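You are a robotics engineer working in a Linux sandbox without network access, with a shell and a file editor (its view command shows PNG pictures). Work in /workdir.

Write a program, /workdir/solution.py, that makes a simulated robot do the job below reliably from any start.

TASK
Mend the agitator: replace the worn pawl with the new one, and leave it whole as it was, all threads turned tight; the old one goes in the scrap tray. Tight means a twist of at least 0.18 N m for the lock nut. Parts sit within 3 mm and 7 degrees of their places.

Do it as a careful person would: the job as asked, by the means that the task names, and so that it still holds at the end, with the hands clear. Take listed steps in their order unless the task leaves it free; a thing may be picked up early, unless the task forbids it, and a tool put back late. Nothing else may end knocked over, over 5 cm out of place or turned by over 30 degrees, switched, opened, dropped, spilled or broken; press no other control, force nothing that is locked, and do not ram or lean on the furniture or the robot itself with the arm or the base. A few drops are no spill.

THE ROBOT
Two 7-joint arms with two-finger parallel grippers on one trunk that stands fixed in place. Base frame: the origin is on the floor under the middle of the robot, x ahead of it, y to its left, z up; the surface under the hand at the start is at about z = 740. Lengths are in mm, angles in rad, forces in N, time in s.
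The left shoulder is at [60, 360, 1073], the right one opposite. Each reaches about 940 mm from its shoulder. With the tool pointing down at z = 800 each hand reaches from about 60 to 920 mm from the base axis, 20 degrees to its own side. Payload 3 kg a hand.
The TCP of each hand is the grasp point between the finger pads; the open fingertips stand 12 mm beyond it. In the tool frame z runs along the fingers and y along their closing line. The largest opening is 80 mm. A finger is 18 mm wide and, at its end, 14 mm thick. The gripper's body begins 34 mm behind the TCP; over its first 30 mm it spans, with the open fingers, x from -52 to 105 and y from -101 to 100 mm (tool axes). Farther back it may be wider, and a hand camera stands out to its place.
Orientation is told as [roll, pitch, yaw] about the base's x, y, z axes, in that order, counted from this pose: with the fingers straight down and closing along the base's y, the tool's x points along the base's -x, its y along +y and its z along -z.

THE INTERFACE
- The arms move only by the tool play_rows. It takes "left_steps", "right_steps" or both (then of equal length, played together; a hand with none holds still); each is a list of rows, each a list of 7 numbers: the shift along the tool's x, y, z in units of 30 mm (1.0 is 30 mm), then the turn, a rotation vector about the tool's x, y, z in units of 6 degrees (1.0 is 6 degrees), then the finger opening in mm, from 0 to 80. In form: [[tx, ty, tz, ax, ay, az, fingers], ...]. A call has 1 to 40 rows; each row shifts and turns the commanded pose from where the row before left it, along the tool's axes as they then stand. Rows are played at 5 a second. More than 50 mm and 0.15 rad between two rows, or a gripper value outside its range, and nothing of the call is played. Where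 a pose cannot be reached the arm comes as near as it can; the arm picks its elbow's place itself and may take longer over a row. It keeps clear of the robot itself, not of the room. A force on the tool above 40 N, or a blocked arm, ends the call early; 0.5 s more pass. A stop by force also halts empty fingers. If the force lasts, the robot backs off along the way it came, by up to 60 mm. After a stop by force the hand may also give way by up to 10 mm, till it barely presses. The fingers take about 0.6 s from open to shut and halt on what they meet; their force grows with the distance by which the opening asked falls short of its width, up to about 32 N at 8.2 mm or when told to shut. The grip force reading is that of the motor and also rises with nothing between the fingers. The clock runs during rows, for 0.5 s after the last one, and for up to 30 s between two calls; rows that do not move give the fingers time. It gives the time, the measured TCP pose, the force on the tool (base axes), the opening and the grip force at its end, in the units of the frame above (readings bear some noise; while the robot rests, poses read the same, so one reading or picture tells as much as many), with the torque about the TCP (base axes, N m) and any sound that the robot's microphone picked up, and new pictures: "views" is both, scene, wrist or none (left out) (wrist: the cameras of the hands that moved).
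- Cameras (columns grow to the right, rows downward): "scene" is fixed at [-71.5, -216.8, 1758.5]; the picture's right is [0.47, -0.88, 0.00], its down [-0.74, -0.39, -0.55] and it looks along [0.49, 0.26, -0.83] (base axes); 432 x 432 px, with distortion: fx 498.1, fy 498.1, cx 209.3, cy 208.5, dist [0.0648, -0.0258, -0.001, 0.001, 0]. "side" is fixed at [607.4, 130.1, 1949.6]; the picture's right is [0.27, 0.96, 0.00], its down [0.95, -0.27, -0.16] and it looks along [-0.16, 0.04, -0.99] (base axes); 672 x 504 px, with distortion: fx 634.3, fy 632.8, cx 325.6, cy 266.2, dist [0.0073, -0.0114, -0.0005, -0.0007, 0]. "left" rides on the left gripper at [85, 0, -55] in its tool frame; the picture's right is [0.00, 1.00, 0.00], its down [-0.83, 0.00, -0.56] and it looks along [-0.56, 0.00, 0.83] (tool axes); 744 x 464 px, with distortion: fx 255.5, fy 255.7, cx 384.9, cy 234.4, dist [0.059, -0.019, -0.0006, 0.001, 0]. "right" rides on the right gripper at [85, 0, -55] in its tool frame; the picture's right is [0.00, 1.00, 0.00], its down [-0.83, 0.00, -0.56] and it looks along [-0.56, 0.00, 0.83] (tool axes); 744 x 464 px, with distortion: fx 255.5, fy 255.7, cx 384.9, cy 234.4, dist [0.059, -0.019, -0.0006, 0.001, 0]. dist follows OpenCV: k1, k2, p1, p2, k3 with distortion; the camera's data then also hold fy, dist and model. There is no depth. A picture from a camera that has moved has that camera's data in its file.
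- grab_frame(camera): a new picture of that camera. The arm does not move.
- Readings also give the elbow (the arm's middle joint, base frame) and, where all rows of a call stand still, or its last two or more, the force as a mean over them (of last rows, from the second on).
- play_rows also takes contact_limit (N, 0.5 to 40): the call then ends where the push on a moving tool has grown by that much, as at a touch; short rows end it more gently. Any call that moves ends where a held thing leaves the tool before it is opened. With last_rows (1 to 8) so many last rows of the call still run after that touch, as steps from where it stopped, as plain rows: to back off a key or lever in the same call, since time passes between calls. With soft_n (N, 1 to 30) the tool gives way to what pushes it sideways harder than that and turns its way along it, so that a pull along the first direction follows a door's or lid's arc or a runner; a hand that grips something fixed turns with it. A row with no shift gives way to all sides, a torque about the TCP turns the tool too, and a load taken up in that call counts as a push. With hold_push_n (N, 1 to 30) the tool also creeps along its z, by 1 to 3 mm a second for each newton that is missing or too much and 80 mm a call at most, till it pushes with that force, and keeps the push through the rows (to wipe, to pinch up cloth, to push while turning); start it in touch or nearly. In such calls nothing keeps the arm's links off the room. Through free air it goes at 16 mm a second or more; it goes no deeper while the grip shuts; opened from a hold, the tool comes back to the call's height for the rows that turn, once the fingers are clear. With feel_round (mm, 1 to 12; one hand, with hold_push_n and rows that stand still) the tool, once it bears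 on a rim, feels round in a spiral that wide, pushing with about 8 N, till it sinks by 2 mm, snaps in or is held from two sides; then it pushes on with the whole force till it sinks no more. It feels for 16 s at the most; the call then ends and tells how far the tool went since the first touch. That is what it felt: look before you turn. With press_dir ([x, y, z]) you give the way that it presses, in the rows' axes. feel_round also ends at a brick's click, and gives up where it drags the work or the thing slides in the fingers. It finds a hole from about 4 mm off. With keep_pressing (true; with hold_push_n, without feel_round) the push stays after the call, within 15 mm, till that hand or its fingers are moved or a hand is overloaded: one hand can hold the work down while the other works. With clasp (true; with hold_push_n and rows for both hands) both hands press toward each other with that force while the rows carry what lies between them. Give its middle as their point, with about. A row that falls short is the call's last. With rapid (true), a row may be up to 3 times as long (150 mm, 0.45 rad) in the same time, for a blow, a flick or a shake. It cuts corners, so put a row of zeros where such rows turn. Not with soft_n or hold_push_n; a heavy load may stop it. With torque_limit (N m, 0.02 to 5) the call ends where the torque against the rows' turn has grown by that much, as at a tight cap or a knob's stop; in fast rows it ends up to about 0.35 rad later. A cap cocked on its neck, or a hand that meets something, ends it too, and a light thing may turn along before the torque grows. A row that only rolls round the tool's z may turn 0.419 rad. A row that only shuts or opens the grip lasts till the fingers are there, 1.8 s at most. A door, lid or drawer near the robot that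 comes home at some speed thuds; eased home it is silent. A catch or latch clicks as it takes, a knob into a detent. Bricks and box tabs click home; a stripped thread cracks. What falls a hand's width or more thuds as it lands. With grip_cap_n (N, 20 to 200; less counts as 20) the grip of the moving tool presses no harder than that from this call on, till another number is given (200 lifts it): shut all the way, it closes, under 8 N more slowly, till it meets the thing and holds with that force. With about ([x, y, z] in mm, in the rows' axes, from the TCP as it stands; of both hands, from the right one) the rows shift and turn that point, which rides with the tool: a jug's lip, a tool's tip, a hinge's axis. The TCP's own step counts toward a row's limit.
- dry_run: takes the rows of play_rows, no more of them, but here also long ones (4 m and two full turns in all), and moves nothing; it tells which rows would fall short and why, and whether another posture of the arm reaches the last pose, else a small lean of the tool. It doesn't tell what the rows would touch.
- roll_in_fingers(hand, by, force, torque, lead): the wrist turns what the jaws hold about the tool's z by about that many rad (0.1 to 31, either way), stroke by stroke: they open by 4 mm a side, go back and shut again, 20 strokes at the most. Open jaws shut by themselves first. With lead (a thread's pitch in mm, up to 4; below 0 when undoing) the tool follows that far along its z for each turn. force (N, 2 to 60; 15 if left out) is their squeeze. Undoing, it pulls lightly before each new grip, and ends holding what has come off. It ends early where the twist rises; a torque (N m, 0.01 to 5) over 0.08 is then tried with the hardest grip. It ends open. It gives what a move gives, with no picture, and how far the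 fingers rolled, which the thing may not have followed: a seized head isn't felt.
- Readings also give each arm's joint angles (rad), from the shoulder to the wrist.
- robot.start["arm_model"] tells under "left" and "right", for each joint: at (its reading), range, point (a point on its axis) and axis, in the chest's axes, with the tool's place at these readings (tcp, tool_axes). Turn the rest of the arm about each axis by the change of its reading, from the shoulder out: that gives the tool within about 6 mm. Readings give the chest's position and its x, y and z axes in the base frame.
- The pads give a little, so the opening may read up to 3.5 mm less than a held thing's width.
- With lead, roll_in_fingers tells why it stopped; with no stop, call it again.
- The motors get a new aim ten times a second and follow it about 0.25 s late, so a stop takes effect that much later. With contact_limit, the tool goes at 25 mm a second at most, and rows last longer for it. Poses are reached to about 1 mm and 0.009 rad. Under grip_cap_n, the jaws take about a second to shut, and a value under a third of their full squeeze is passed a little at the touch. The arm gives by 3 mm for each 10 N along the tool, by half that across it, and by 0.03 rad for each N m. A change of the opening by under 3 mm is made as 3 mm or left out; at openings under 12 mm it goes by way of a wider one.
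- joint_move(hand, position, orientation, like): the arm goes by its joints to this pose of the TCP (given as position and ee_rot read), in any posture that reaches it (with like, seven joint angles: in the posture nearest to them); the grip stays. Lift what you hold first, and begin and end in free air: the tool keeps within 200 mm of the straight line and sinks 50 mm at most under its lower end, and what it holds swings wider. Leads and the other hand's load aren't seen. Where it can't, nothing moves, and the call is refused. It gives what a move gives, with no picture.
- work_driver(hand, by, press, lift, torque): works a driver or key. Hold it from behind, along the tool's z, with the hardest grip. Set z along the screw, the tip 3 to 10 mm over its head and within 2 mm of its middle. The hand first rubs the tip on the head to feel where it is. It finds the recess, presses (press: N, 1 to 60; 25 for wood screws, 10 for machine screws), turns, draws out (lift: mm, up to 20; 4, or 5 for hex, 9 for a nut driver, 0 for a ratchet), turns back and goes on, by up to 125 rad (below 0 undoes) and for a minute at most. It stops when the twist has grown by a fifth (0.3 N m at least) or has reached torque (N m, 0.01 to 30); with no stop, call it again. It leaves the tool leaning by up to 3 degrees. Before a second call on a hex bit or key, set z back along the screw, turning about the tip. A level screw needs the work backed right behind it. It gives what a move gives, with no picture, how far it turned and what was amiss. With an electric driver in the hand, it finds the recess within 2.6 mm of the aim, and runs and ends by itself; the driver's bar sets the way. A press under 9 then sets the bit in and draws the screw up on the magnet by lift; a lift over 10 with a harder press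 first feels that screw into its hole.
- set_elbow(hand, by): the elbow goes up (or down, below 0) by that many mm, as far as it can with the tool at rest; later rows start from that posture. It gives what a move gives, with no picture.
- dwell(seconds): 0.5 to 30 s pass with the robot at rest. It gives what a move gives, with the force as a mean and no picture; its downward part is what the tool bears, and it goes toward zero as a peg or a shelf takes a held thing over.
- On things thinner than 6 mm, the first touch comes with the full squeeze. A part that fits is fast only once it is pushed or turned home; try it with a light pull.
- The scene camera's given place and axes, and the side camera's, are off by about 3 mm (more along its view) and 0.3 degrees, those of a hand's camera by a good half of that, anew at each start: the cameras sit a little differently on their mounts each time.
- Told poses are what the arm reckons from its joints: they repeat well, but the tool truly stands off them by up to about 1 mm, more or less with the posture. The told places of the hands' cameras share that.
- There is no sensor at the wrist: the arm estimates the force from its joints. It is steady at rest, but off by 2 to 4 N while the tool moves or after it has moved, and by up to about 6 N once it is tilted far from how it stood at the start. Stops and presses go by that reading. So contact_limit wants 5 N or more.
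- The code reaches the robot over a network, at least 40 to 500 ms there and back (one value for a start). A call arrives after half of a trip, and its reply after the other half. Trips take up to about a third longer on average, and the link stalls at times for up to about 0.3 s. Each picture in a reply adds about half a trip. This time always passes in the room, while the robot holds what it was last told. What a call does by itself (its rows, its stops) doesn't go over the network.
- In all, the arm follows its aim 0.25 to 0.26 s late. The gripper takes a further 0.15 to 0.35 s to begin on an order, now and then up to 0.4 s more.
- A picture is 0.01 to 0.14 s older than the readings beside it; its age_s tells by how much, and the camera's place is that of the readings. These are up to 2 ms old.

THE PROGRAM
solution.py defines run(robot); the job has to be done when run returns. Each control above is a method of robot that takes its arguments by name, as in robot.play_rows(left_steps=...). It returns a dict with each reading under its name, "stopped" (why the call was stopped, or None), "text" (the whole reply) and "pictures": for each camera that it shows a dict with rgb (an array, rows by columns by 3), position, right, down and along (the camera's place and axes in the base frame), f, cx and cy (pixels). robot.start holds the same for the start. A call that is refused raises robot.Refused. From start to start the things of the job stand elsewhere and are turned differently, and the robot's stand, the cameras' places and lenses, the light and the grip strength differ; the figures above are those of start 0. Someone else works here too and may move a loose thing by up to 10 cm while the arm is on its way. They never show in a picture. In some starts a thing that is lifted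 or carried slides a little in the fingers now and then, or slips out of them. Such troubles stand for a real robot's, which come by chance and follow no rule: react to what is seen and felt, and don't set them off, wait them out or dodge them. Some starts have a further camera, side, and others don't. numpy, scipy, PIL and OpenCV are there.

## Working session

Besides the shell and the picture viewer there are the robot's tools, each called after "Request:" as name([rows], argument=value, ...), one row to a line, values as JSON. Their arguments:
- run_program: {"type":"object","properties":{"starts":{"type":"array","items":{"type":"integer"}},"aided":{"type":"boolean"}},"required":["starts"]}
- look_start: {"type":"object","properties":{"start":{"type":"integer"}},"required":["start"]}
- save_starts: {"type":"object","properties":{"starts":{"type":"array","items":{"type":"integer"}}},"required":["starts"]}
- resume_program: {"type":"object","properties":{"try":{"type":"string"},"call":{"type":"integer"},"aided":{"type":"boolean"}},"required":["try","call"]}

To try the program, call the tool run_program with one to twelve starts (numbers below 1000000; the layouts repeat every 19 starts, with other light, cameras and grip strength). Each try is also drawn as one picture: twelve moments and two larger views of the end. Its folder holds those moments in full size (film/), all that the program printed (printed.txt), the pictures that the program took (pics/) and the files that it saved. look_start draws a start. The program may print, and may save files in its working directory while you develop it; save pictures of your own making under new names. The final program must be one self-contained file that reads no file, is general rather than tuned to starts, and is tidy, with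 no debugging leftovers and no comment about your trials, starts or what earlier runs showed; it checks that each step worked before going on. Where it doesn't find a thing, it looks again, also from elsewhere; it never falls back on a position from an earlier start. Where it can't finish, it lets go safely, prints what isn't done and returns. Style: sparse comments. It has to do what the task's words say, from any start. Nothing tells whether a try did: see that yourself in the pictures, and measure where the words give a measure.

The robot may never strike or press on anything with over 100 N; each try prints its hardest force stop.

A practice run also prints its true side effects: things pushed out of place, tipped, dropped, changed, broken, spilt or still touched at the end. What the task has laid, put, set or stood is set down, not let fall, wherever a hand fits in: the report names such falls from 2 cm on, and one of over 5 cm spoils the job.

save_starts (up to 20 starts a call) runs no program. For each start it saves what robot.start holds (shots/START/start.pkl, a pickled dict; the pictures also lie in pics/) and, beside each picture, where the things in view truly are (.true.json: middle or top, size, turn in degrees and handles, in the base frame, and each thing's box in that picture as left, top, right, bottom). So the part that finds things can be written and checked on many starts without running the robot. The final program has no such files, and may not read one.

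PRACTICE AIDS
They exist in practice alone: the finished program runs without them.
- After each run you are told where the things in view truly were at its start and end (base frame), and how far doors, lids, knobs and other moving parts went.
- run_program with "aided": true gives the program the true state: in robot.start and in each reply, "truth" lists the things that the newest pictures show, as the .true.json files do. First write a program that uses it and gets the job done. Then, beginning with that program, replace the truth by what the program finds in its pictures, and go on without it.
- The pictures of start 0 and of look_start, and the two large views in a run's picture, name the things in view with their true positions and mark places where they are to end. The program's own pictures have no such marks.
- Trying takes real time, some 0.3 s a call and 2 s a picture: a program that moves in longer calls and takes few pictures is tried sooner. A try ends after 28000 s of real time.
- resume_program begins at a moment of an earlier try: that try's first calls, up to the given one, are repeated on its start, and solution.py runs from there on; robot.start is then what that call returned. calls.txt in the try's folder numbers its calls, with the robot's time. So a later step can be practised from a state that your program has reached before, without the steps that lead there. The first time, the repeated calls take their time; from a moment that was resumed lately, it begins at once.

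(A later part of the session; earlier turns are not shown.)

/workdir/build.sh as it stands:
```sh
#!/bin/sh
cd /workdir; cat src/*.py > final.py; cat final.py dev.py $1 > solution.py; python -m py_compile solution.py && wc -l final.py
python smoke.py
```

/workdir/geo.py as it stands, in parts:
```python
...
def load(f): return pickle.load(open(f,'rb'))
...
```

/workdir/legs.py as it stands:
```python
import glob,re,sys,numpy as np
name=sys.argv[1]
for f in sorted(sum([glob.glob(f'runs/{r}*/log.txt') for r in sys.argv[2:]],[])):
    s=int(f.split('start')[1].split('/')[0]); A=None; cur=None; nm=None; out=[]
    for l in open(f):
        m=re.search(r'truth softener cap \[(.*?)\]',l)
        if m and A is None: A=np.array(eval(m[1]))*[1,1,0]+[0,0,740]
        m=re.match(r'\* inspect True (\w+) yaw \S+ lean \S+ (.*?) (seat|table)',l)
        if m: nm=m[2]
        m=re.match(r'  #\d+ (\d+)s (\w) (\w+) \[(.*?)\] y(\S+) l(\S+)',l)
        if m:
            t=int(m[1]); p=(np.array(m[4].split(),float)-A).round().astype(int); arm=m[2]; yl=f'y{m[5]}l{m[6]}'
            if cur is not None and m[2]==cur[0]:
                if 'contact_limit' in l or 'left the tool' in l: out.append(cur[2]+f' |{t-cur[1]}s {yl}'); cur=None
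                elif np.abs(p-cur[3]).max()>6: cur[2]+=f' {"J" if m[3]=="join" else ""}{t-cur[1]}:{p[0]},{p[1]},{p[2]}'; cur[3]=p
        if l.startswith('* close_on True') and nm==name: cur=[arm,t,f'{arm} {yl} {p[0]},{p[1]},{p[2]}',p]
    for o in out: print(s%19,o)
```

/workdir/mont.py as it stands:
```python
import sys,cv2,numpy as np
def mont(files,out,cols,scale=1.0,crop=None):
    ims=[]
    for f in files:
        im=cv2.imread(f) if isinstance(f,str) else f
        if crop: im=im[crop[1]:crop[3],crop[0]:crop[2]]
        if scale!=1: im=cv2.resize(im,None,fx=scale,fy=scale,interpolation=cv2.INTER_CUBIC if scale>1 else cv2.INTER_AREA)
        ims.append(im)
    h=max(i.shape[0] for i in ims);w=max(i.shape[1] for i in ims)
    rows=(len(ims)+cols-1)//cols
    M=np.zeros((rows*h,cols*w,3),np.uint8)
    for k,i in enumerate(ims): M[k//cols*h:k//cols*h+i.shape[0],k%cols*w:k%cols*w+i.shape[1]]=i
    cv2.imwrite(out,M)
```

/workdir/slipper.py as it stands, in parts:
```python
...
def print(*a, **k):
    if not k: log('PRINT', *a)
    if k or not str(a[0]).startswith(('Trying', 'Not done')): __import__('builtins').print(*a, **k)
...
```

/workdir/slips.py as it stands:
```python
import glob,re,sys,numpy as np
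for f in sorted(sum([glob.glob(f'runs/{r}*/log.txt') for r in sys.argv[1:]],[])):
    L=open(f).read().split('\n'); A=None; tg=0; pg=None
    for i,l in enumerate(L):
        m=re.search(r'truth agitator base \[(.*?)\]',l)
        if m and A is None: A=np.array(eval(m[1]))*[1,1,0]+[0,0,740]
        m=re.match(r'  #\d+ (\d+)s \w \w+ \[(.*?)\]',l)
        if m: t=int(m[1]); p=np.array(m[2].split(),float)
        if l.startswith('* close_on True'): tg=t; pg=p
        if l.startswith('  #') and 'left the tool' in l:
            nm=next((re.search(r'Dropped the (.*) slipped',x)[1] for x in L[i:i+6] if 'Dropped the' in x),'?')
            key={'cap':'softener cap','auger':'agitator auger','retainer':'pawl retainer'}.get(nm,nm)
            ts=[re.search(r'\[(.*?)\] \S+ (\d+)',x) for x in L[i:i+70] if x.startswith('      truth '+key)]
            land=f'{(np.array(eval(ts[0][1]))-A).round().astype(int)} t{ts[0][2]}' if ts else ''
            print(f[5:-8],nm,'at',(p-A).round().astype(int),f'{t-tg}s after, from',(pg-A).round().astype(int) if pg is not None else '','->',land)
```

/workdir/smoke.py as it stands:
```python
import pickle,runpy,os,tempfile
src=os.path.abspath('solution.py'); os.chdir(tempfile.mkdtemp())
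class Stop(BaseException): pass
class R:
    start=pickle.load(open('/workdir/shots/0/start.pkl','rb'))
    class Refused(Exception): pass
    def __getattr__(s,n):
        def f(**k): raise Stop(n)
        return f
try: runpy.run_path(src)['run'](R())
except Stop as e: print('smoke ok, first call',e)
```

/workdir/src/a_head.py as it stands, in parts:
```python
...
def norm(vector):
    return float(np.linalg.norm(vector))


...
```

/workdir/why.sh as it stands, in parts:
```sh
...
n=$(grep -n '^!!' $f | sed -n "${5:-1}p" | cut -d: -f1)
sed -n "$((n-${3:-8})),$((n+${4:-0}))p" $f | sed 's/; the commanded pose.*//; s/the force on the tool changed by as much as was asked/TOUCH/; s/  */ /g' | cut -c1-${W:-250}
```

Request:
run_program(starts=[235,236,244,231,229,232,234,237,238,240,241,245], aided=true)

```text
start 235: the program ran to its end; ended at 770 s after 246 calls; force stops 0; side effects: none; picture: runs/045_start235/film.png
truly, at the start (base frame, mm): new pawl middle [593.0, -22.0, 748.0], turned -7.0 degrees; agitator auger middle [660.0, 310.0, 883.0], turned -90.0 degrees; softener cap middle [660.0, 310.0, 952.0], turned -90.0 degrees; scrap tray top [727.0, 94.0, 744.0], turned -60.0 degrees
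truly, at the end (base frame, mm): new pawl middle [634.0, 310.0, 858.0], turned -180.0 degrees; agitator auger middle [660.0, 310.0, 883.0], turned -89.0 degrees; softener cap middle [660.0, 310.0, 952.0], turned -90.0 degrees; worn pawl middle [727.0, 93.0, 752.0], turned -160.0 degrees; scrap tray top [728.0, 94.0, 744.0], turned -60.0 degrees
The agitator is mended.

start 236: the program ran to its end; ended at 787 s after 270 calls; force stops 0; side effects: none; picture: runs/045_start236/film.png
truly, at the start (base frame, mm): new pawl middle [820.0, 2.0, 748.0], turned -148.0 degrees; agitator auger middle [760.0, 210.0, 883.0], turned -90.0 degrees; softener cap middle [760.0, 210.0, 952.0], turned -90.0 degrees; scrap tray top [706.0, -110.0, 744.0], turned -147.0 degrees; scrap tray middle [706.0, -110.0, 754.0], turned -147.0 degrees
truly, at the end (base frame, mm): new pawl middle [734.0, 210.0, 858.0], turned 180.0 degrees; agitator auger middle [760.0, 210.0, 883.0], turned -93.0 degrees; softener cap middle [760.0, 210.0, 952.0], turned -90.0 degrees; worn pawl middle [705.0, -107.0, 752.0], turned 120.0 degrees; scrap tray top [706.0, -110.0, 744.0], turned -147.0 degrees
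The agitator is mended.

start 244: the program ran to its end; ended at 762 s after 253 calls; force stops 0; side effects: none; picture: runs/045_start244/film.png
truly, at the start (base frame, mm): new pawl middle [423.0, -5.0, 748.0], turned 131.0 degrees; agitator auger middle [510.0, 160.0, 883.0], turned -90.0 degrees; softener cap middle [510.0, 160.0, 952.0], turned -90.0 degrees; scrap tray top [479.0, -151.0, 744.0], turned -11.0 degrees; scrap tray middle [479.0, -151.0, 754.0], turned -11.0 degrees
truly, at the end (base frame, mm): new pawl middle [484.0, 160.0, 858.0], turned -180.0 degrees; agitator auger middle [510.0, 159.0, 883.0], turned -90.0 degrees; softener cap middle [510.0, 160.0, 952.0], turned -90.0 degrees; worn pawl middle [479.0, -153.0, 752.0], turned -100.0 degrees; scrap tray top [479.0, -151.0, 744.0], turned -11.0 degrees
The agitator is mended.

start 231: the program ran to its end; ended at 938 s after 330 calls; force stops 0; side effects: none; picture: runs/045_start231/film.png
truly, at the start (base frame, mm): new pawl middle [575.0, 0.0, 748.0], turned 112.0 degrees; agitator auger middle [560.0, 160.0, 883.0], turned -90.0 degrees; softener cap middle [560.0, 160.0, 952.0], turned -90.0 degrees; scrap tray top [503.0, -96.0, 744.0], turned -84.0 degrees
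truly, at the end (base frame, mm): new pawl middle [533.0, 160.0, 858.0], turned -180.0 degrees; agitator auger middle [560.0, 160.0, 883.0], turned -94.0 degrees; softener cap middle [560.0, 160.0, 952.0], turned -90.0 degrees; worn pawl middle [500.0, -98.0, 752.0], turned 180.0 degrees; scrap tray top [503.0, -96.0, 744.0], turned -84.0 degrees
Trying again: the lock nut slipped out of the fingers.
The agitator is mended.

start 229: the program ran to its end; ended at 794 s after 247 calls; force stops 0; side effects: none; picture: runs/045_start229/film.png
truly, at the start (base frame, mm): new pawl middle [565.0, -59.0, 748.0], turned 7.0 degrees; agitator auger middle [660.0, 160.0, 883.0], turned -90.0 degrees; softener cap middle [660.0, 160.0, 952.0], turned -90.0 degrees; scrap tray top [861.0, -110.0, 744.0], turned -67.0 degrees
truly, at the end (base frame, mm): new pawl middle [634.0, 160.0, 858.0], turned 180.0 degrees; agitator auger middle [660.0, 160.0, 883.0], turned -90.0 degrees; softener cap middle [660.0, 160.0, 952.0], turned -90.0 degrees; worn pawl middle [863.0, -115.0, 752.0], turned -160.0 degrees; scrap tray top [862.0, -110.0, 744.0], turned -67.0 degrees
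The agitator is mended.

start 232: the program ran to its end; ended at 913 s after 311 calls; force stops 0; side effects: none; picture: runs/045_start232/film.png
truly, at the start (base frame, mm): new pawl middle [427.0, -99.0, 748.0], turned 122.0 degrees; agitator auger middle [610.0, 210.0, 883.0], turned -90.0 degrees; softener cap middle [610.0, 210.0, 952.0], turned -90.0 degrees; scrap tray top [677.0, -43.0, 744.0], turned 119.0 degrees
truly, at the end (base frame, mm): new pawl middle [584.0, 210.0, 858.0], turned -180.0 degrees; agitator auger middle [609.0, 210.0, 883.0], turned -85.0 degrees; softener cap middle [610.0, 210.0, 952.0], turned -90.0 degrees; worn pawl middle [677.0, -46.0, 752.0], turned -160.0 degrees; scrap tray top [677.0, -43.0, 744.0], turned 119.0 degrees
Trying again: the new pawl slipped out of the fingers.
The agitator is mended.

start 234: the program ran to its end; ended at 920 s after 323 calls; force stops 0; side effects: none; picture: runs/045_start234/film.png
truly, at the start (base frame, mm): new pawl middle [580.0, 107.0, 748.0], turned -48.0 degrees; agitator auger middle [610.0, 260.0, 883.0], turned -90.0 degrees; softener cap middle [610.0, 260.0, 952.0], turned -90.0 degrees; scrap tray top [590.0, -94.0, 744.0], turned -2.0 degrees; scrap tray middle [590.0, -94.0, 754.0], turned -2.0 degrees; agitator base middle [610.0, 260.0, 847.0], turned -90.0 degrees
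truly, at the end (base frame, mm): new pawl middle [584.0, 260.0, 858.0], turned 180.0 degrees; agitator auger middle [609.0, 261.0, 883.0], turned -89.0 degrees; softener cap middle [610.0, 260.0, 952.0], turned -102.0 degrees; worn pawl middle [590.0, -97.0, 752.0], turned -100.0 degrees; scrap tray top [590.0, -93.0, 744.0], turned -2.0 degrees
Trying again: the cap slipped out of the fingers.
The agitator is mended.

start 237: the program ran to its end; ended at 795 s after 271 calls; force stops 0; side effects: none; picture: runs/045_start237/film.png
truly, at the start (base frame, mm): new pawl middle [525.0, -64.0, 748.0], turned 104.0 degrees; agitator auger middle [610.0, 160.0, 883.0], turned -90.0 degrees; softener cap middle [610.0, 160.0, 952.0], turned -90.0 degrees; scrap tray top [684.0, -19.0, 744.0], turned -180.0 degrees
truly, at the end (base frame, mm): new pawl middle [584.0, 160.0, 858.0], turned 180.0 degrees; agitator auger middle [609.0, 160.0, 883.0], turned -90.0 degrees; softener cap middle [610.0, 160.0, 952.0], turned -91.0 degrees; worn pawl middle [682.0, -24.0, 752.0], turned -100.0 degrees; scrap tray top [684.0, -19.0, 744.0], turned -180.0 degrees
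The agitator is mended.

start 238: the program ran to its end; ended at 818 s after 290 calls; force stops 0; side effects: none; picture: runs/045_start238/film.png
truly, at the start (base frame, mm): new pawl middle [573.0, -141.0, 748.0], turned -61.0 degrees; agitator auger middle [760.0, 110.0, 883.0], turned -90.0 degrees; softener cap middle [760.0, 110.0, 952.0], turned -90.0 degrees; scrap tray top [823.0, -107.0, 744.0], turned 166.0 degrees
truly, at the end (base frame, mm): new pawl middle [733.0, 110.0, 858.0], turned -180.0 degrees; agitator auger middle [760.0, 110.0, 883.0], turned -90.0 degrees; softener cap middle [760.0, 110.0, 952.0], turned -91.0 degrees; worn pawl middle [824.0, -113.0, 752.0], turned -100.0 degrees; scrap tray top [824.0, -106.0, 744.0], turned 166.0 degrees
The agitator is mended.

start 240: the program ran to its end; ended at 830 s after 265 calls; force stops 0; side effects: none; picture: runs/045_start240/film.png
truly, at the start (base frame, mm): new pawl middle [400.0, 72.0, 748.0], turned -169.0 degrees; agitator auger middle [560.0, 110.0, 883.0], turned -90.0 degrees; softener cap middle [560.0, 110.0, 952.0], turned -90.0 degrees; scrap tray top [561.0, -195.0, 744.0], turned -99.0 degrees; scrap tray middle [561.0, -195.0, 754.0], turned -99.0 degrees
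truly, at the end (base frame, mm): new pawl middle [534.0, 111.0, 858.0], turned 180.0 degrees; agitator auger middle [559.0, 110.0, 883.0], turned -91.0 degrees; softener cap middle [560.0, 110.0, 952.0], turned -91.0 degrees; worn pawl middle [560.0, -195.0, 752.0], turned -180.0 degrees; scrap tray top [561.0, -195.0, 744.0], turned -99.0 degrees
The agitator is mended.

start 241: the program ran to its end; ended at 885 s after 280 calls; force stops 0; side effects: none; picture: runs/045_start241/film.png
truly, at the start (base frame, mm): new pawl middle [672.0, -68.0, 748.0], turned 157.0 degrees; agitator auger middle [660.0, 260.0, 883.0], turned -90.0 degrees; softener cap middle [660.0, 260.0, 952.0], turned -90.0 degrees; scrap tray top [609.0, 76.0, 744.0], turned -169.0 degrees
truly, at the end (base frame, mm): new pawl middle [634.0, 260.0, 858.0], turned 180.0 degrees; agitator auger middle [659.0, 261.0, 883.0], turned -90.0 degrees; softener cap middle [660.0, 260.0, 952.0], turned -90.0 degrees; worn pawl middle [611.0, 71.0, 752.0], turned -80.0 degrees; scrap tray top [609.0, 76.0, 744.0], turned -169.0 degrees
The agitator is mended.

start 245: the program ran to its end; ended at 727 s after 241 calls; force stops 0; side effects: none; picture: runs/045_start245/film.png
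truly, at the start (base frame, mm): new pawl middle [338.0, -19.0, 748.0], turned -95.0 degrees; agitator auger middle [510.0, 160.0, 883.0], turned -90.0 degrees; softener cap middle [510.0, 160.0, 952.0], turned -90.0 degrees; scrap tray top [515.0, -64.0, 744.0], turned -170.0 degrees; scrap tray middle [515.0, -64.0, 754.0], turned -170.0 degrees; agitator base middle [510.0, 160.0, 847.0], turned -90.0 degrees
truly, at the end (base frame, mm): new pawl middle [484.0, 161.0, 858.0], turned 179.0 degrees; agitator auger middle [511.0, 160.0, 883.0], turned -90.0 degrees; softener cap middle [510.0, 160.0, 952.0], turned -90.0 degrees; worn pawl middle [515.0, -69.0, 752.0], turned -79.0 degrees; scrap tray top [515.0, -64.0, 744.0], turned -170.0 degrees
The agitator is mended.
```

```bash
cd /workdir && for f in runs/045*/log.txt; do s=${f#*start}; s=${s%/*}; echo -n "$((s%19)): "; grep '^~ route' $f | sed 's/~ route //; s/ pawl//; s/lock //' | awk '{if($2=="False"){n++} else {printf "%s%s h%s t%s; ", (n? "(" n ")":""), substr($1,1,3), $4, $8; n=0}}'; echo; done | sort -n; python slips.py 045; grep -c -E "out of reach|Unreach" runs/045*/log.txt | tr '\n' ' ' | sed 's/runs.045_start//g; s/.log.txt//g'; echo; python legs.py cap 045_start235 045_start24 | cut -c1-150 | head -6;  python legs.py "new pawl" 045_start235 045_start236 | cut -c1-170
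```

```text
1: cap h49 t263; nut h79 t241; aug h57 t279; ret h51 t243; wor h36 t152; new h43 t149; ret h62 t243; aug h71 t279; nut h56 t240; cap h65 t263; 
3: cap h63 t264; nut h65 t241; aug h71 t280; ret h61 t243; wor h38 t149; new h0 t48; new h41 t149; ret h66 t243; aug h86 t279; nut h4 t80; nut h5 t49; nut h65 t239; cap h73 t263; 
4: cap h50 t263; nut h70 t241; aug h60 t279; ret h49 t243; wor h37 t150; new h3 t49; new h4 t49; (1)new h2 t49; (2)new h44 t150; ret h57 t243; aug h71 t279; nut h54 t240; cap h69 t262; 
6: cap h56 t264; nut h70 t241; aug h62 t279; ret h56 t243; wor h33 t143; new h42 t143; ret h66 t243; aug h85 t279; nut h65 t240; cap h74 t263; cap h2 t69; cap h8 t77; cap h80 t263; 
7: cap h46 t263; nut h54 t241; aug h53 t279; ret h42 t243; wor h37 t152; new h43 t151; ret h51 t243; aug h64 t279; nut h56 t240; cap h59 t262; 
8: cap h46 t263; nut h63 t241; aug h53 t279; ret h48 t243; wor h34 t149; new h1 t49; new h40 t149; ret h58 t243; aug h76 t279; nut h60 t240; cap h69 t263; 
9: cap h48 t264; nut h50 t241; aug h57 t279; ret h51 t243; (2)wor h50 t152; new h1 t49; new h45 t150; ret h63 t242; aug h72 t279; nut h59 t239; cap h65 t261; 
10: cap h44 t263; nut h40 t241; aug h52 t279; ret h47 t243; wor h34 t149; (1)new h50 t150; ret h0 t50; ret h55 t243; aug h74 t279; nut h52 t240; cap h68 t263; 
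12: cap h57 t263; nut h64 t241; aug h64 t279; ret h52 t243; wor h35 t150; new h42 t152; ret h59 t243; aug h78 t279; nut h57 t240; cap h3 t70; cap h70 t262; 
13: cap h46 t263; nut h56 t241; aug h51 t279; ret h44 t243; wor h42 t150; new h0 t49; new h41 t149; ret h55 t243; aug h74 t279; nut h57 t240; cap h59 t263; 
16: cap h54 t264; nut h48 t241; aug h62 t280; ret h52 t243; (3)wor h50 t152; new h0 t48; new h39 t142; ret h58 t244; aug h78 t279; nut h80 t240; cap h67 t263; 
17: cap h47 t263; nut h54 t241; aug h52 t280; ret h44 t243; (3)wor h52 t152; new h44 t149; ret h57 t243; aug h64 t279; nut h56 t240; cap h61 t263; 
045_start231 lock nut at [-160  174   76] 194s after, from [  1   0 202] -> 
045_start232 new pawl at [-125 -359   45] 5s after, from [-184 -309   14] -> [-150 -333    6] t90
045_start234 cap at [-30 168 170] 2s after, from [-40 220  43] -> [ 19 230  29] t90
229:0 231:0 232:0 234:0 235:0 236:0 237:0 238:1 240:0 241:0 244:0 245:0 
7 l y-0l0 0,0,223 2:0,-1,244 4:0,-1,276 8:-31,230,84 |12s y-0l0
7 l y-0l-0 -30,230,43 4:0,-1,276 |9s y0l-0
12 l y0l0 0,0,224 2:0,0,243 4:0,0,277 8:-19,221,85 |13s y0l0
12 l y30l-20 64,171,44 4:10,279,84 |9s y60l-20
12 l y30l-0 9,280,44 4:1,0,276 |15s y-0l0
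13 l y0l-0 0,0,224 3:-1,0,245 5:0,0,277 10:-30,220,83 |14s y0l0
7 l y174l-35 -65,-332,22 6:-65,-332,52 11:-30,0,156 12:-29,-1,149 |15s y0l-35
8 r y-147l20 61,-207,17 3:-130,-210,58 |7s y180l20
8 l y-1l-35 -134,-210,22 5:-29,0,155 |8s y-0l-35
```

```bash
cd /workdir && f=runs/045_start238/log.txt; n=$(grep -n -E "out of reach|Unreach" $f | head -1 | cut -d: -f1); sed -n "$((n-4)),$((n+5))p" $f | sed 's/; the commanded pose.*//; s/  */ /g; s/F\[[^]]*\]//' | cut -c1-260; echo; n=$(grep -n "route retainer True hazard 0" $f | cut -d: -f1); sed -n "$((n-40)),$((n))p" $f | grep -E '^\*|truth' | cut -c1-150
```

```text
 #92 DRY left hand would fall short: row 8 (row 8: the arm is stretched; short by 8.0 mm and 0.0 rad; no clear posture reaches the last pose from here; it does with the 
 #93 336s l join [ 379.5 520.1 1150. ] y-0 l-0 w45.1  q[-0.4 -0.6 -0. 2.5 -0. 1.3 -0.5] 
 #94 339s l join [ 759.1 128.5 1100.3] y-0 l0 w45.1  q[ 0.3 0.7 0. 1. -0. 1.4 0.3] 
 #95 DRY left hand would fall short: row 8 (row 8: the arm is stretched; short by 10.0 mm and 0.0 rad; no clear posture reaches the last pose from here; it does with the
!! travel Unreachable the left hand could not get to [820. 109. 990.]
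 #96 340s l play [ 759.1 128.9 1100.3] y-0 l0 w45.1  q[ 0.3 0.6 0. 1. -0. 1.4 0.3] {'views': 'wrist'} 
 truth pawl retainer [660.0, 601.0, 750.0] -30.0 0
 pic 18 
* find_worn DONE [] t=340.3 (0.3cpu)
 #97 344s l join [ 379.9 520.1 1150. ] y-0 l-0 w45.1  q[-0.4 -0.6 -0. 2.5 -0. 1.3 -0.5] 

* insert DONE  [] t=432.4 (0.8cpu)
      truth new pawl [734.0, 111.0, 858.0] -180.0 0
* measure pics [29, 28] match 0.88 new pawl seat [733.  110.3 858.3] yaw 181 tilt 0 ERR [-1.  -0.7  0.3] 1 ttilt 0 (0.0cpu)
* fit_new DONE  [] t=438.5 (1.8cpu)
      truth pawl retainer [717.0, 589.0, 750.0] -30.0 0
* track retainer table [717.6 589.2 750. ] yaw 60 tilt 0 ERR [0.6 0.2 0. ] 90 ttilt 0
* inspect False left yaw 150 lean 43 retainer table [717.6 589.2 750. ] yaw 60 tilt 0 ERR [0.6 0.2 0. ] 90 ttilt 0 (0.2cpu)
* measure pics [32, 33] match 0.48 retainer table [716.5 588.7 749.5] yaw 60 tilt 0 ERR [-0.5 -0.3 -0.5] 90 ttilt 0 (0.0cpu)
* inspect True left yaw -105 lean -20 retainer table [716.5 588.7 749.5] yaw 60 tilt 0 ERR [-0.5 -0.3 -0.5] 90 ttilt 0 (0.3cpu)
* close_on True [3.6 0.  9.8] (0.0cpu)
```

```bash
cd /workdir && sed -n 1,40p ov.py | cut -c1-200; python - <<'E'
import pickle,cv2,numpy as np,glob
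best=[]
for f in sorted(glob.glob('runs/044_start212/0*.pkl')):
    d=pickle.load(open(f,'rb')); best.append((np.linalg.norm(np.array(d['pic']['position'])-[466,884,755]),f,d['p'].round()))
best.sort(key=lambda b:b[0]); print(best[:3])
a=cv2.imdecode(pickle.load(open(best[0][1],'rb'))['pic']['png'],1)[...,::-1]
b=cv2.imdecode(pickle.load(open('runs/044_start212/010.pkl','rb'))['pic']['png'],1)[...,::-1]
cv2.imwrite('v/wall.png',np.hstack([a,b]))
E
```

```text
import pickle,os,glob,sys
exec(open('/workdir/final.py').read())
from mont import mont
np.set_printoptions(precision=2,suppress=True,linewidth=200)
class FakeArm(Arm):
    def __init__(s,d):
        s.side=d['side']; s.position=d['p']; s.axes=d['R']; s.width=d['w']; s.mount=d['mount']; s.table_colour=d['table']; s.calibrated=True; s.load=None
        pic=dict(d['pic']); pic['rgb']=cv2.imdecode(pic['png'],1); s.reply={'pictures':{s.side:pic}}
def V(run,n):
    d=pickle.load(open((f'/workdir/runs/{run}' if os.path.isdir(f'/workdir/runs/{run}') else glob.glob(f'/workdir/runs/{run}*')[0])+f'/{n:03d}.pkl','rb')); a=FakeArm(d); v=a.view(); v.d=d; v.arm=a; v.
class R0: start=pickle.load(open('/workdir/shots/0/start.pkl','rb'))
def job(v):
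    j=Job(R0); j.room.axis=v.d['axis']
    for p in j.room.parts: p.place,p.centre,p.yaw,p.rest=v.d['parts'][p.name]
    return j
def draw(v,bodies,half=60,s=3,c=None,gamma=.7):
    im=v.rgb[:,:,::-1].copy(); im=(255*(im/255)**gamma).astype(np.uint8)
    im=cv2.resize(im,None,fx=s,fy=s,interpolation=cv2.INTER_CUBIC)
    for b in bodies: cv2.polylines(im,[(((v.silhouette(b)+.5)*s-.5)*8).round().astype(np.int32)],True,(255,0,255),1,cv2.LINE_AA,3)
    u,w=(v.project(np.concatenate(bodies).mean(0) if c is None else c)*s).astype(int); im=cv2.copyMakeBorder(im,half*s,half*s,half*s,half*s,0)
    return im[w:w+2*half*s,u:u+2*half*s]
def sheet(run,ns,out='v/a.png',cols=3,scale=.6):
    ims=[]
    for n in ns:
        im=V(run,n).rgb[:,:,::-1].copy(); cv2.putText(im,str(n),(6,26),0,.9,(0,255,255),2); ims.append(im)
    mont(ims,out,cols,scale)
def replay(run, n, start=None):
    """Job with the room as after picture n."""
    if start is not None: R0.start=pickle.load(open(f'/workdir/shots/{start}/start.pkl','rb'))
    v=V(run,n); j=job(v)
    for k in range(1,n+1):
        w=V(run,k)
        for p in j.room.parts: p.place,p.centre,p.yaw,p.rest=w.d['parts'][p.name]
        if w.d['axis'] is None:
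            for p in j.room.parts: p.place,p.centre,p.yaw,p.rest=V(run,8).d['parts'][p.name]
        w.hide(j.room.axis + rings((112, 14), (58, 150), (20, SHAFT_TOP - TABLE))); j.room.mark(w)
    for a in j.arms: j.room.mark(a.first_view)
    return j
def roommap(j,out='v/a.png'):
    im=np.dstack([j.room.bare*255,j.room.explained*128,(j.room.from_tall<0)*255]).astype(np.uint8)[::-1,::-1]
[(np.float64(411.56272911914664), 'runs/044_start212/011.pkl', array([ 400.,  660., 1010.])), (np.float64(411.71671085832793), 'runs/044_start212/032.pkl', array([ 400.,  660., 1010.])), (np.float64(411.8098226123315), 'runs/044_start212/044.pkl', array([ 400.,  659., 1010.]))]
```

View /workdir/v/wall.png

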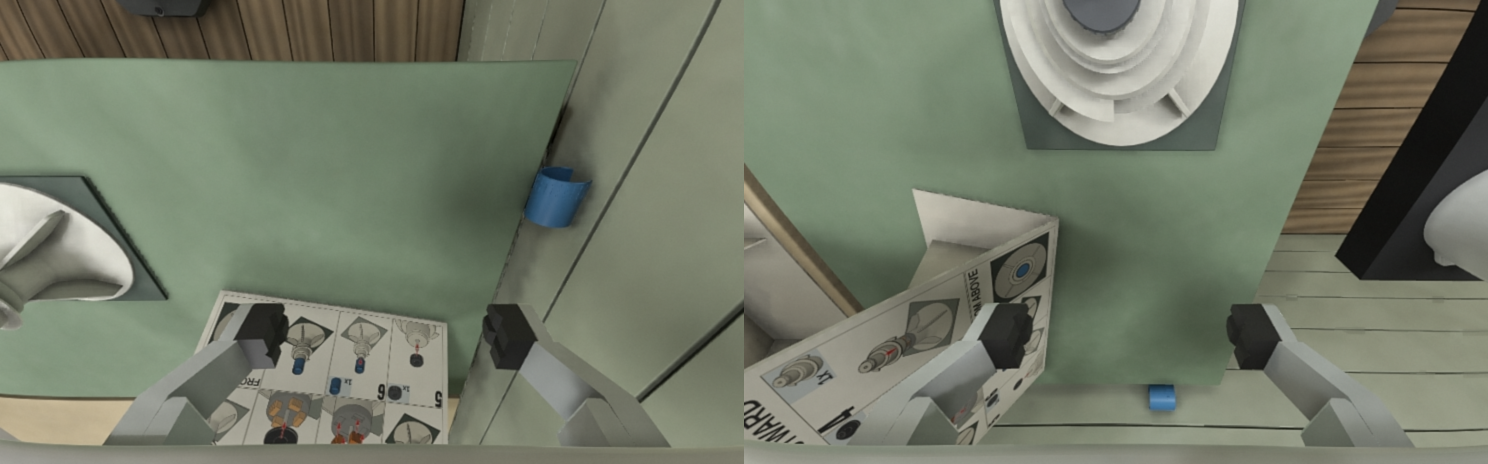

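```bash
cd /workdir && diff final_042.py final.py | grep -c '^[<>]'; sed -n '/def sidestep/,/def is_safe/p' final.py | sed -n '1,7p;38,90p'; sed -n '/def lift_off/,/def unscrew/p;/def relocate/,/def lift_off/p;/def fit_new/,/def press_cap/p' final.py
```

```text
103
    def sidestep(self, arm, position, axes):
        """Poses from a position on; a pawl over its pocket goes on slowly, out to where it is clear of the shaft."""
        beside_shaft = arm.load and not arm.load.round_body and apart(position, self.room.axis) < 45
        outward = heading(bearing(position - self.room.axis)) if beside_shaft else np.zeros(3)
        return [(position + length * outward, axes) for length in range(0, 34 if beside_shaft else 1, 11)]

    def route(self, arm, goal, axes, turns=(), bend=0.0):
            routes = [self.route(arm, goal, axes, turns, bend) for turns in ((), upright) for bend in BENDS]
            yield from sorted(routes, key=partial(self.hazard, arm))[:8]
        yield self.route(arm, goal, axes)

    def follow(self, arm, route):
        arm.go(*route[-1], arm.stride, via=route[:-1])

    def rise(self, arm):
        if arm.aim[2] < HIGH - 5:
            try:
                self.follow(arm, self.route(arm, arm.high_point(arm.aim, arm.aim_axes), arm.aim_axes))
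            except Unreachable:
                if arm.position[2] < SHAFT_TOP:
                    raise

    def go_home(self, arm):
        if norm(arm.position - arm.home) > 20:
            self.rise(arm)
            if not arm.swing(arm.home, hand_pose()):
                arm.move(arm.home, hand_pose())

    def travel(self, arm, goal, axes, onward=()):
        """Go to a pose, in a posture from which the onward positions can be reached too."""
        self.go_home(self.other(arm))
        high, home = (arm.high_point(goal, axes), axes), (arm.home, hand_pose())
        # Each way begins with a list of swings by the joints.
        ways = [[], [(*high, [goal, *onward][-1])], [home, high]]
        if arm.load and apart(arm.aim, self.room.axis) > apart(goal, self.room.axis):
            ways.insert(1, [(arm.high_point(arm.aim, axes), axes, goal)])
        elif not arm.load and abs(lean_of(axes) - lean_of(arm.axes)) > 25:
            ways.pop(0)
        for swings in ways:
            swung = False
            for pose in swings:
                self.rise(arm)
                swung = arm.swing(*pose)
            leeway = np.inf if swung or swings is ways[-1] else 1.7 if arm.load else 1.3
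            route = next((route for route in self.routes(arm, goal, axes)
                          if self.is_safe(arm, route + [(position, axes) for position in onward], leeway)), None)
            if route:
                try:
                    return self.follow(arm, route)
                except Unreachable:
                    if arm.bumped:
                        raise
                    arm.barred.pop()
        arm.give_up(goal, axes)

    def is_safe(self, arm, corners, leeway):
    def relocate(self, grip, grips):
        """Stand the held part, tipped up if the grip is for that, where it can be taken as wanted."""
        part, yaw, near = grip.part, grip.yaw, grip.part.centre
        if part.upright or part == self.worn:
            near = self.room.axis + [-20, 230 if part in self.stack else -230, 0]
            yaw += yaw_of(part.seat.axes) + 180 - part.yaw if part == self.new else 0
        self.put_on_table(grip.arm, yaw, grip.lean if grip.tip_to is None else grip.tip_to, near,
                          lambda laid: self.best_grip(self.righting_grips(laid) or grips(laid), 12, 0.2))

    def lift_off(self, grip):
    def lift_off(self, grip):
        """Draw the gripped part slowly off its seat."""
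        arm, part = grip.arm, grip.part
        part.seat = part.seat or Seat(part.centre, part.yaw, arm, grip.axes)
        if part == self.nut:
            self.unscrew(arm)
        start = arm.aim
        arm.go(start + 20 * UP, step=2)
        if part in self.stack:
            arm.go(at(start, max(start[2] + 30, SHAFT_TOP + 20 - (arm.load_points() @ arm.axes[2]).min())), step=8)

    def unscrew(self, arm):
    def fit_new(self):
        seat = self.new.seat = self.worn.seat
        grip = self.take(self.new, lambda pawl: [self.pocket_grip(seat.arm, pawl)])
        self.insert(grip.arm, 18, 1.5)
        self.let_go(grip)

    # Building up

    def insert(self, arm, height, slack):
        """Lower the load from a height onto its seat, feeling for the way in where it sticks.

        slack is how early a touch may come, since a part can slide down in the fingers.
        """
        part, axes = arm.load, arm.load.seat.axes
        target = part.seat.centre - axes @ arm.load_offset
        depth = target[2] + part.perch
        self.travel(arm, target + (height + 6) * UP, axes, [target])
        for _ in range(3):
            arm.settle(target + height * UP, axes)
            for _ in range(3):
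                gap = arm.lower(at(arm.aim, depth), axes)
                if gap < slack:
                    return
                held = "two sides" in arm.press_down(10, feel_round=4)
                left = arm.position[2] - depth
                if left < slack + 5 * held:
                    return
                if left > gap - 1.5:
                    break
            arm.go(at(arm.aim, target[2] + height + 6), step=5)
        raise Misplaced(f"the {part.name} does not go into its place")

    def press_cap(self, arm):
```

```bash
cd /workdir && ./build.sh && cp final.py solution.py && cp final.py final_046.py && cmp final.py solution.py
```

```text
1830 final.py
smoke ok, first call joint_move
```

Request:
run_program(starts=[247,249,250,252,254,255,258,261,262,263,264,265])

```text
start 247: the program ran to its end; ended at 797 s after 278 calls; force stops 0; side effects: none; picture: runs/046_start247/film.png
truly, at the start (base frame, mm): new pawl middle [352.0, -161.0, 748.0], turned -77.0 degrees; agitator auger middle [460.0, 110.0, 883.0], turned -90.0 degrees; softener cap middle [460.0, 110.0, 952.0], turned -90.0 degrees; scrap tray top [649.0, -118.0, 744.0], turned -112.0 degrees; leaflet middle [740.0, 348.0, 873.0], turned -98.0 degrees
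truly, at the end (base frame, mm): new pawl middle [434.0, 110.0, 858.0], turned 180.0 degrees; agitator auger middle [460.0, 110.0, 883.0], turned -89.0 degrees; softener cap middle [460.0, 110.0, 952.0], turned -90.0 degrees; worn pawl middle [646.0, -117.0, 752.0], turned 160.0 degrees; scrap tray top [649.0, -118.0, 744.0], turned -112.0 degrees
The agitator is mended.

start 249: the program ran to its end; ended at 744 s after 236 calls; force stops 0; side effects: none; picture: runs/046_start249/film.png
truly, at the start (base frame, mm): new pawl middle [460.0, 172.0, 748.0], turned -27.0 degrees; agitator auger middle [660.0, 260.0, 883.0], turned -90.0 degrees; softener cap middle [660.0, 260.0, 952.0], turned -90.0 degrees; scrap tray top [684.0, 23.0, 744.0], turned -17.0 degrees
truly, at the end (base frame, mm): new pawl middle [634.0, 260.0, 858.0], turned -180.0 degrees; agitator auger middle [660.0, 260.0, 883.0], turned -85.0 degrees; softener cap middle [660.0, 260.0, 952.0], turned -90.0 degrees; worn pawl middle [681.0, 20.0, 752.0], turned -120.0 degrees; scrap tray top [684.0, 23.0, 744.0], turned -17.0 degrees
The agitator is mended.

start 250: the program ran to its end; ended at 831 s after 257 calls; force stops 0; side effects: none; picture: runs/046_start250/film.png
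truly, at the start (base frame, mm): new pawl middle [575.0, 1.0, 748.0], turned 112.0 degrees; agitator auger middle [560.0, 160.0, 883.0], turned -90.0 degrees; softener cap middle [560.0, 160.0, 952.0], turned -90.0 degrees; scrap tray top [503.0, -96.0, 744.0], turned -84.0 degrees; scrap tray middle [503.0, -96.0, 754.0], turned -84.0 degrees; agitator base middle [560.0, 160.0, 847.0], turned -90.0 degrees
truly, at the end (base frame, mm): new pawl middle [533.0, 161.0, 858.0], turned 180.0 degrees; agitator auger middle [559.0, 160.0, 883.0], turned -90.0 degrees; softener cap middle [560.0, 160.0, 952.0], turned -90.0 degrees; worn pawl middle [500.0, -98.0, 752.0], turned 180.0 degrees; scrap tray top [503.0, -96.0, 744.0], turned -84.0 degrees
The agitator is mended.

start 252: the program ran to its end; ended at 808 s after 270 calls; force stops 0; side effects: none; picture: runs/046_start252/film.png
truly, at the start (base frame, mm): new pawl middle [448.0, -94.0, 748.0], turned -163.0 degrees; agitator auger middle [610.0, 210.0, 883.0], turned -90.0 degrees; softener cap middle [610.0, 210.0, 952.0], turned -90.0 degrees; scrap tray top [632.0, -96.0, 744.0], turned 65.0 degrees; scrap tray middle [632.0, -96.0, 754.0], turned 65.0 degrees; agitator base middle [610.0, 210.0, 847.0], turned -90.0 degrees
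truly, at the end (base frame, mm): new pawl middle [584.0, 210.0, 858.0], turned -180.0 degrees; agitator auger middle [611.0, 211.0, 883.0], turned -88.0 degrees; softener cap middle [610.0, 210.0, 952.0], turned -90.0 degrees; worn pawl middle [630.0, -96.0, 752.0], turned 160.0 degrees; scrap tray top [632.0, -96.0, 744.0], turned 65.0 degrees
The agitator is mended.

start 254: the program ran to its end; ended at 782 s after 275 calls; force stops 0; side effects: none; picture: runs/046_start254/film.png
truly, at the start (base frame, mm): new pawl middle [593.0, -22.0, 748.0], turned -7.0 degrees; agitator auger middle [660.0, 310.0, 883.0], turned -90.0 degrees; softener cap middle [660.0, 310.0, 952.0], turned -90.0 degrees; scrap tray top [727.0, 94.0, 744.0], turned -60.0 degrees; agitator base middle [660.0, 310.0, 847.0], turned -90.0 degrees
truly, at the end (base frame, mm): new pawl middle [634.0, 310.0, 858.0], turned 180.0 degrees; agitator auger middle [660.0, 311.0, 883.0], turned -90.0 degrees; softener cap middle [660.0, 310.0, 952.0], turned -90.0 degrees; worn pawl middle [726.0, 91.0, 752.0], turned -160.0 degrees; scrap tray top [727.0, 94.0, 744.0], turned -60.0 degrees
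The agitator is mended.

start 255: the program ran to its end; ended at 861 s after 272 calls; force stops 1, the hardest at 40 N; side effects: none; picture: runs/046_start255/film.png
truly, at the start (base frame, mm): new pawl middle [820.0, 2.0, 748.0], turned -148.0 degrees; agitator auger middle [760.0, 210.0, 883.0], turned -90.0 degrees; softener cap middle [760.0, 210.0, 952.0], turned -90.0 degrees; scrap tray top [706.0, -110.0, 744.0], turned -147.0 degrees
truly, at the end (base frame, mm): new pawl middle [734.0, 210.0, 858.0], turned -180.0 degrees; agitator auger middle [760.0, 211.0, 883.0], turned -96.0 degrees; softener cap middle [760.0, 210.0, 952.0], turned -90.0 degrees; worn pawl middle [706.0, -110.0, 752.0], turned 120.0 degrees; scrap tray top [706.0, -110.0, 744.0], turned -147.0 degrees
The agitator is mended.

start 258: the program ran to its end; ended at 809 s after 254 calls; force stops 0; side effects: none; picture: runs/046_start258/film.png
truly, at the start (base frame, mm): new pawl middle [461.0, -107.0, 748.0], turned -176.0 degrees; agitator auger middle [610.0, 210.0, 883.0], turned -90.0 degrees; softener cap middle [610.0, 210.0, 952.0], turned -90.0 degrees; scrap tray top [725.0, -9.0, 744.0], turned -167.0 degrees
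truly, at the end (base frame, mm): new pawl middle [584.0, 210.0, 858.0], turned -180.0 degrees; agitator auger middle [610.0, 210.0, 883.0], turned -90.0 degrees; softener cap middle [610.0, 210.0, 952.0], turned -90.0 degrees; worn pawl middle [726.0, -14.0, 752.0], turned -80.0 degrees; scrap tray top [725.0, -9.0, 744.0], turned -167.0 degrees
The agitator is mended.

start 261: the program ran to its end; ended at 792 s after 269 calls; force stops 0; side effects: none; picture: runs/046_start261/film.png
truly, at the start (base frame, mm): new pawl middle [400.0, 109.0, 748.0], turned 127.0 degrees; agitator auger middle [560.0, 110.0, 883.0], turned -90.0 degrees; softener cap middle [560.0, 110.0, 952.0], turned -90.0 degrees; scrap tray top [493.0, -198.0, 744.0], turned -52.0 degrees
truly, at the end (base frame, mm): new pawl middle [534.0, 111.0, 858.0], turned 180.0 degrees; agitator auger middle [561.0, 111.0, 883.0], turned -89.0 degrees; softener cap middle [560.0, 110.0, 952.0], turned -89.0 degrees; worn pawl middle [492.0, -199.0, 752.0], turned -119.0 degrees; scrap tray top [493.0, -198.0, 744.0], turned -52.0 degrees
The agitator is mended.

start 262: the program ran to its end; ended at 776 s after 255 calls; force stops 0; side effects: none; picture: runs/046_start262/film.png
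truly, at the start (base frame, mm): new pawl middle [580.0, -94.0, 748.0], turned -115.0 degrees; agitator auger middle [660.0, 210.0, 883.0], turned -90.0 degrees; softener cap middle [660.0, 210.0, 952.0], turned -90.0 degrees; scrap tray top [678.0, -56.0, 744.0], turned -81.0 degrees; scrap tray middle [678.0, -56.0, 754.0], turned -81.0 degrees
truly, at the end (base frame, mm): new pawl middle [634.0, 210.0, 858.0], turned 179.0 degrees; agitator auger middle [660.0, 210.0, 883.0], turned -91.0 degrees; softener cap middle [660.0, 210.0, 952.0], turned -89.0 degrees; worn pawl middle [678.0, -60.0, 752.0], turned -180.0 degrees; scrap tray top [679.0, -56.0, 744.0], turned -81.0 degrees
The agitator is mended.

start 263: the program ran to its end; ended at 848 s after 267 calls; force stops 0; side effects: none; picture: runs/046_start263/film.png
truly, at the start (base frame, mm): new pawl middle [423.0, -5.0, 748.0], turned 131.0 degrees; agitator auger middle [510.0, 160.0, 883.0], turned -90.0 degrees; softener cap middle [510.0, 160.0, 952.0], turned -90.0 degrees; scrap tray top [479.0, -151.0, 744.0], turned -11.0 degrees; agitator base middle [510.0, 160.0, 847.0], turned -90.0 degrees
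truly, at the end (base frame, mm): new pawl middle [484.0, 160.0, 858.0], turned 179.0 degrees; agitator auger middle [510.0, 160.0, 883.0], turned -90.0 degrees; softener cap middle [510.0, 160.0, 952.0], turned -90.0 degrees; worn pawl middle [479.0, -153.0, 752.0], turned -100.0 degrees; scrap tray top [479.0, -151.0, 744.0], turned -11.0 degrees
The agitator is mended.

start 264: the program ran to its end; ended at 819 s after 243 calls; force stops 0; side effects: none; picture: runs/046_start264/film.png
truly, at the start (base frame, mm): new pawl middle [338.0, -19.0, 748.0], turned -95.0 degrees; agitator auger middle [510.0, 160.0, 883.0], turned -90.0 degrees; softener cap middle [510.0, 160.0, 952.0], turned -90.0 degrees; scrap tray top [515.0, -64.0, 744.0], turned -170.0 degrees
truly, at the end (base frame, mm): new pawl middle [484.0, 160.0, 858.0], turned -180.0 degrees; agitator auger middle [509.0, 161.0, 883.0], turned -90.0 degrees; softener cap middle [510.0, 160.0, 952.0], turned -90.0 degrees; worn pawl middle [517.0, -68.0, 752.0], turned -80.0 degrees; scrap tray top [515.0, -64.0, 744.0], turned -170.0 degrees
The agitator is mended.

start 265: the program ran to its end; ended at 739 s after 245 calls; force stops 0; side effects: none; picture: runs/046_start265/film.png
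truly, at the start (base frame, mm): new pawl middle [602.0, -135.0, 748.0], turned -130.0 degrees; agitator auger middle [660.0, 110.0, 883.0], turned -90.0 degrees; softener cap middle [660.0, 110.0, 952.0], turned -90.0 degrees; scrap tray top [772.0, -157.0, 744.0], turned -64.0 degrees
truly, at the end (base frame, mm): new pawl middle [633.0, 109.0, 858.0], turned -180.0 degrees; agitator auger middle [660.0, 110.0, 883.0], turned -90.0 degrees; softener cap middle [660.0, 110.0, 952.0], turned -90.0 degrees; worn pawl middle [774.0, -159.0, 752.0], turned -160.0 degrees; scrap tray top [772.0, -158.0, 744.0], turned -64.0 degrees
The agitator is mended.
```

```bash
cd /workdir && cat runs/046_start255/printed.txt; grep -v -E "^[0-9]+ [0-9.]+ s (play_rows|dry_run|joint_move)$" runs/046_start255/calls.txt; tail -22 runs/046_start255/calls.txt | awk '{printf "%s:%s:%s ",$1,$2,substr($4,1,4)}'; echo; tail -22 runs/046_start254/calls.txt | awk '{printf "%s:%s:%s ",$1,$2,substr($4,1,4)}'; echo; grep -h -E "passed its limit|blocked" runs/04[0-5]*/log.txt | sed 's/  */ /g; s/q\[[^]]*\]//' | cut -c1-220 | head -8
```

```text
The agitator is mended.
42 139.6 s roll_in_fingers
43 203.7 s roll_in_fingers
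44 263.4 s roll_in_fingers
238 710.0 s roll_in_fingers
239 773.1 s roll_in_fingers
240 801.0 s roll_in_fingers
251:821.4:play 252:822.4:play 253:824.3:play 254:825.8:play 255:828.0:play 256:828.6:dry_ 257:832.0:play 258:833.1:play 259:834.2:play 260:835.2:play 261:839.4:play 262:841.4:play 263:844.2:play 264:846.3:play 265:848.0:play 266:849.1:play 267:851.2:play 268:852.2:play 269:853.8:play 270:855.4:play 271:857.7:play 272:861.1:join 
254:750.5:play 255:751.3:play 256:752.5:play 257:754.4:play 258:754.9:dry_ 259:757.9:play 260:758.7:play 261:759.5:play 262:760.3:play 263:761.1:play 264:761.9:play 265:766.0:play 266:768.6:play 267:770.6:play 268:772.0:play 269:772.8:play 270:774.5:play 271:775.3:play 272:776.4:play 273:777.4:play 274:779.1:play 275:781.7:join 
```

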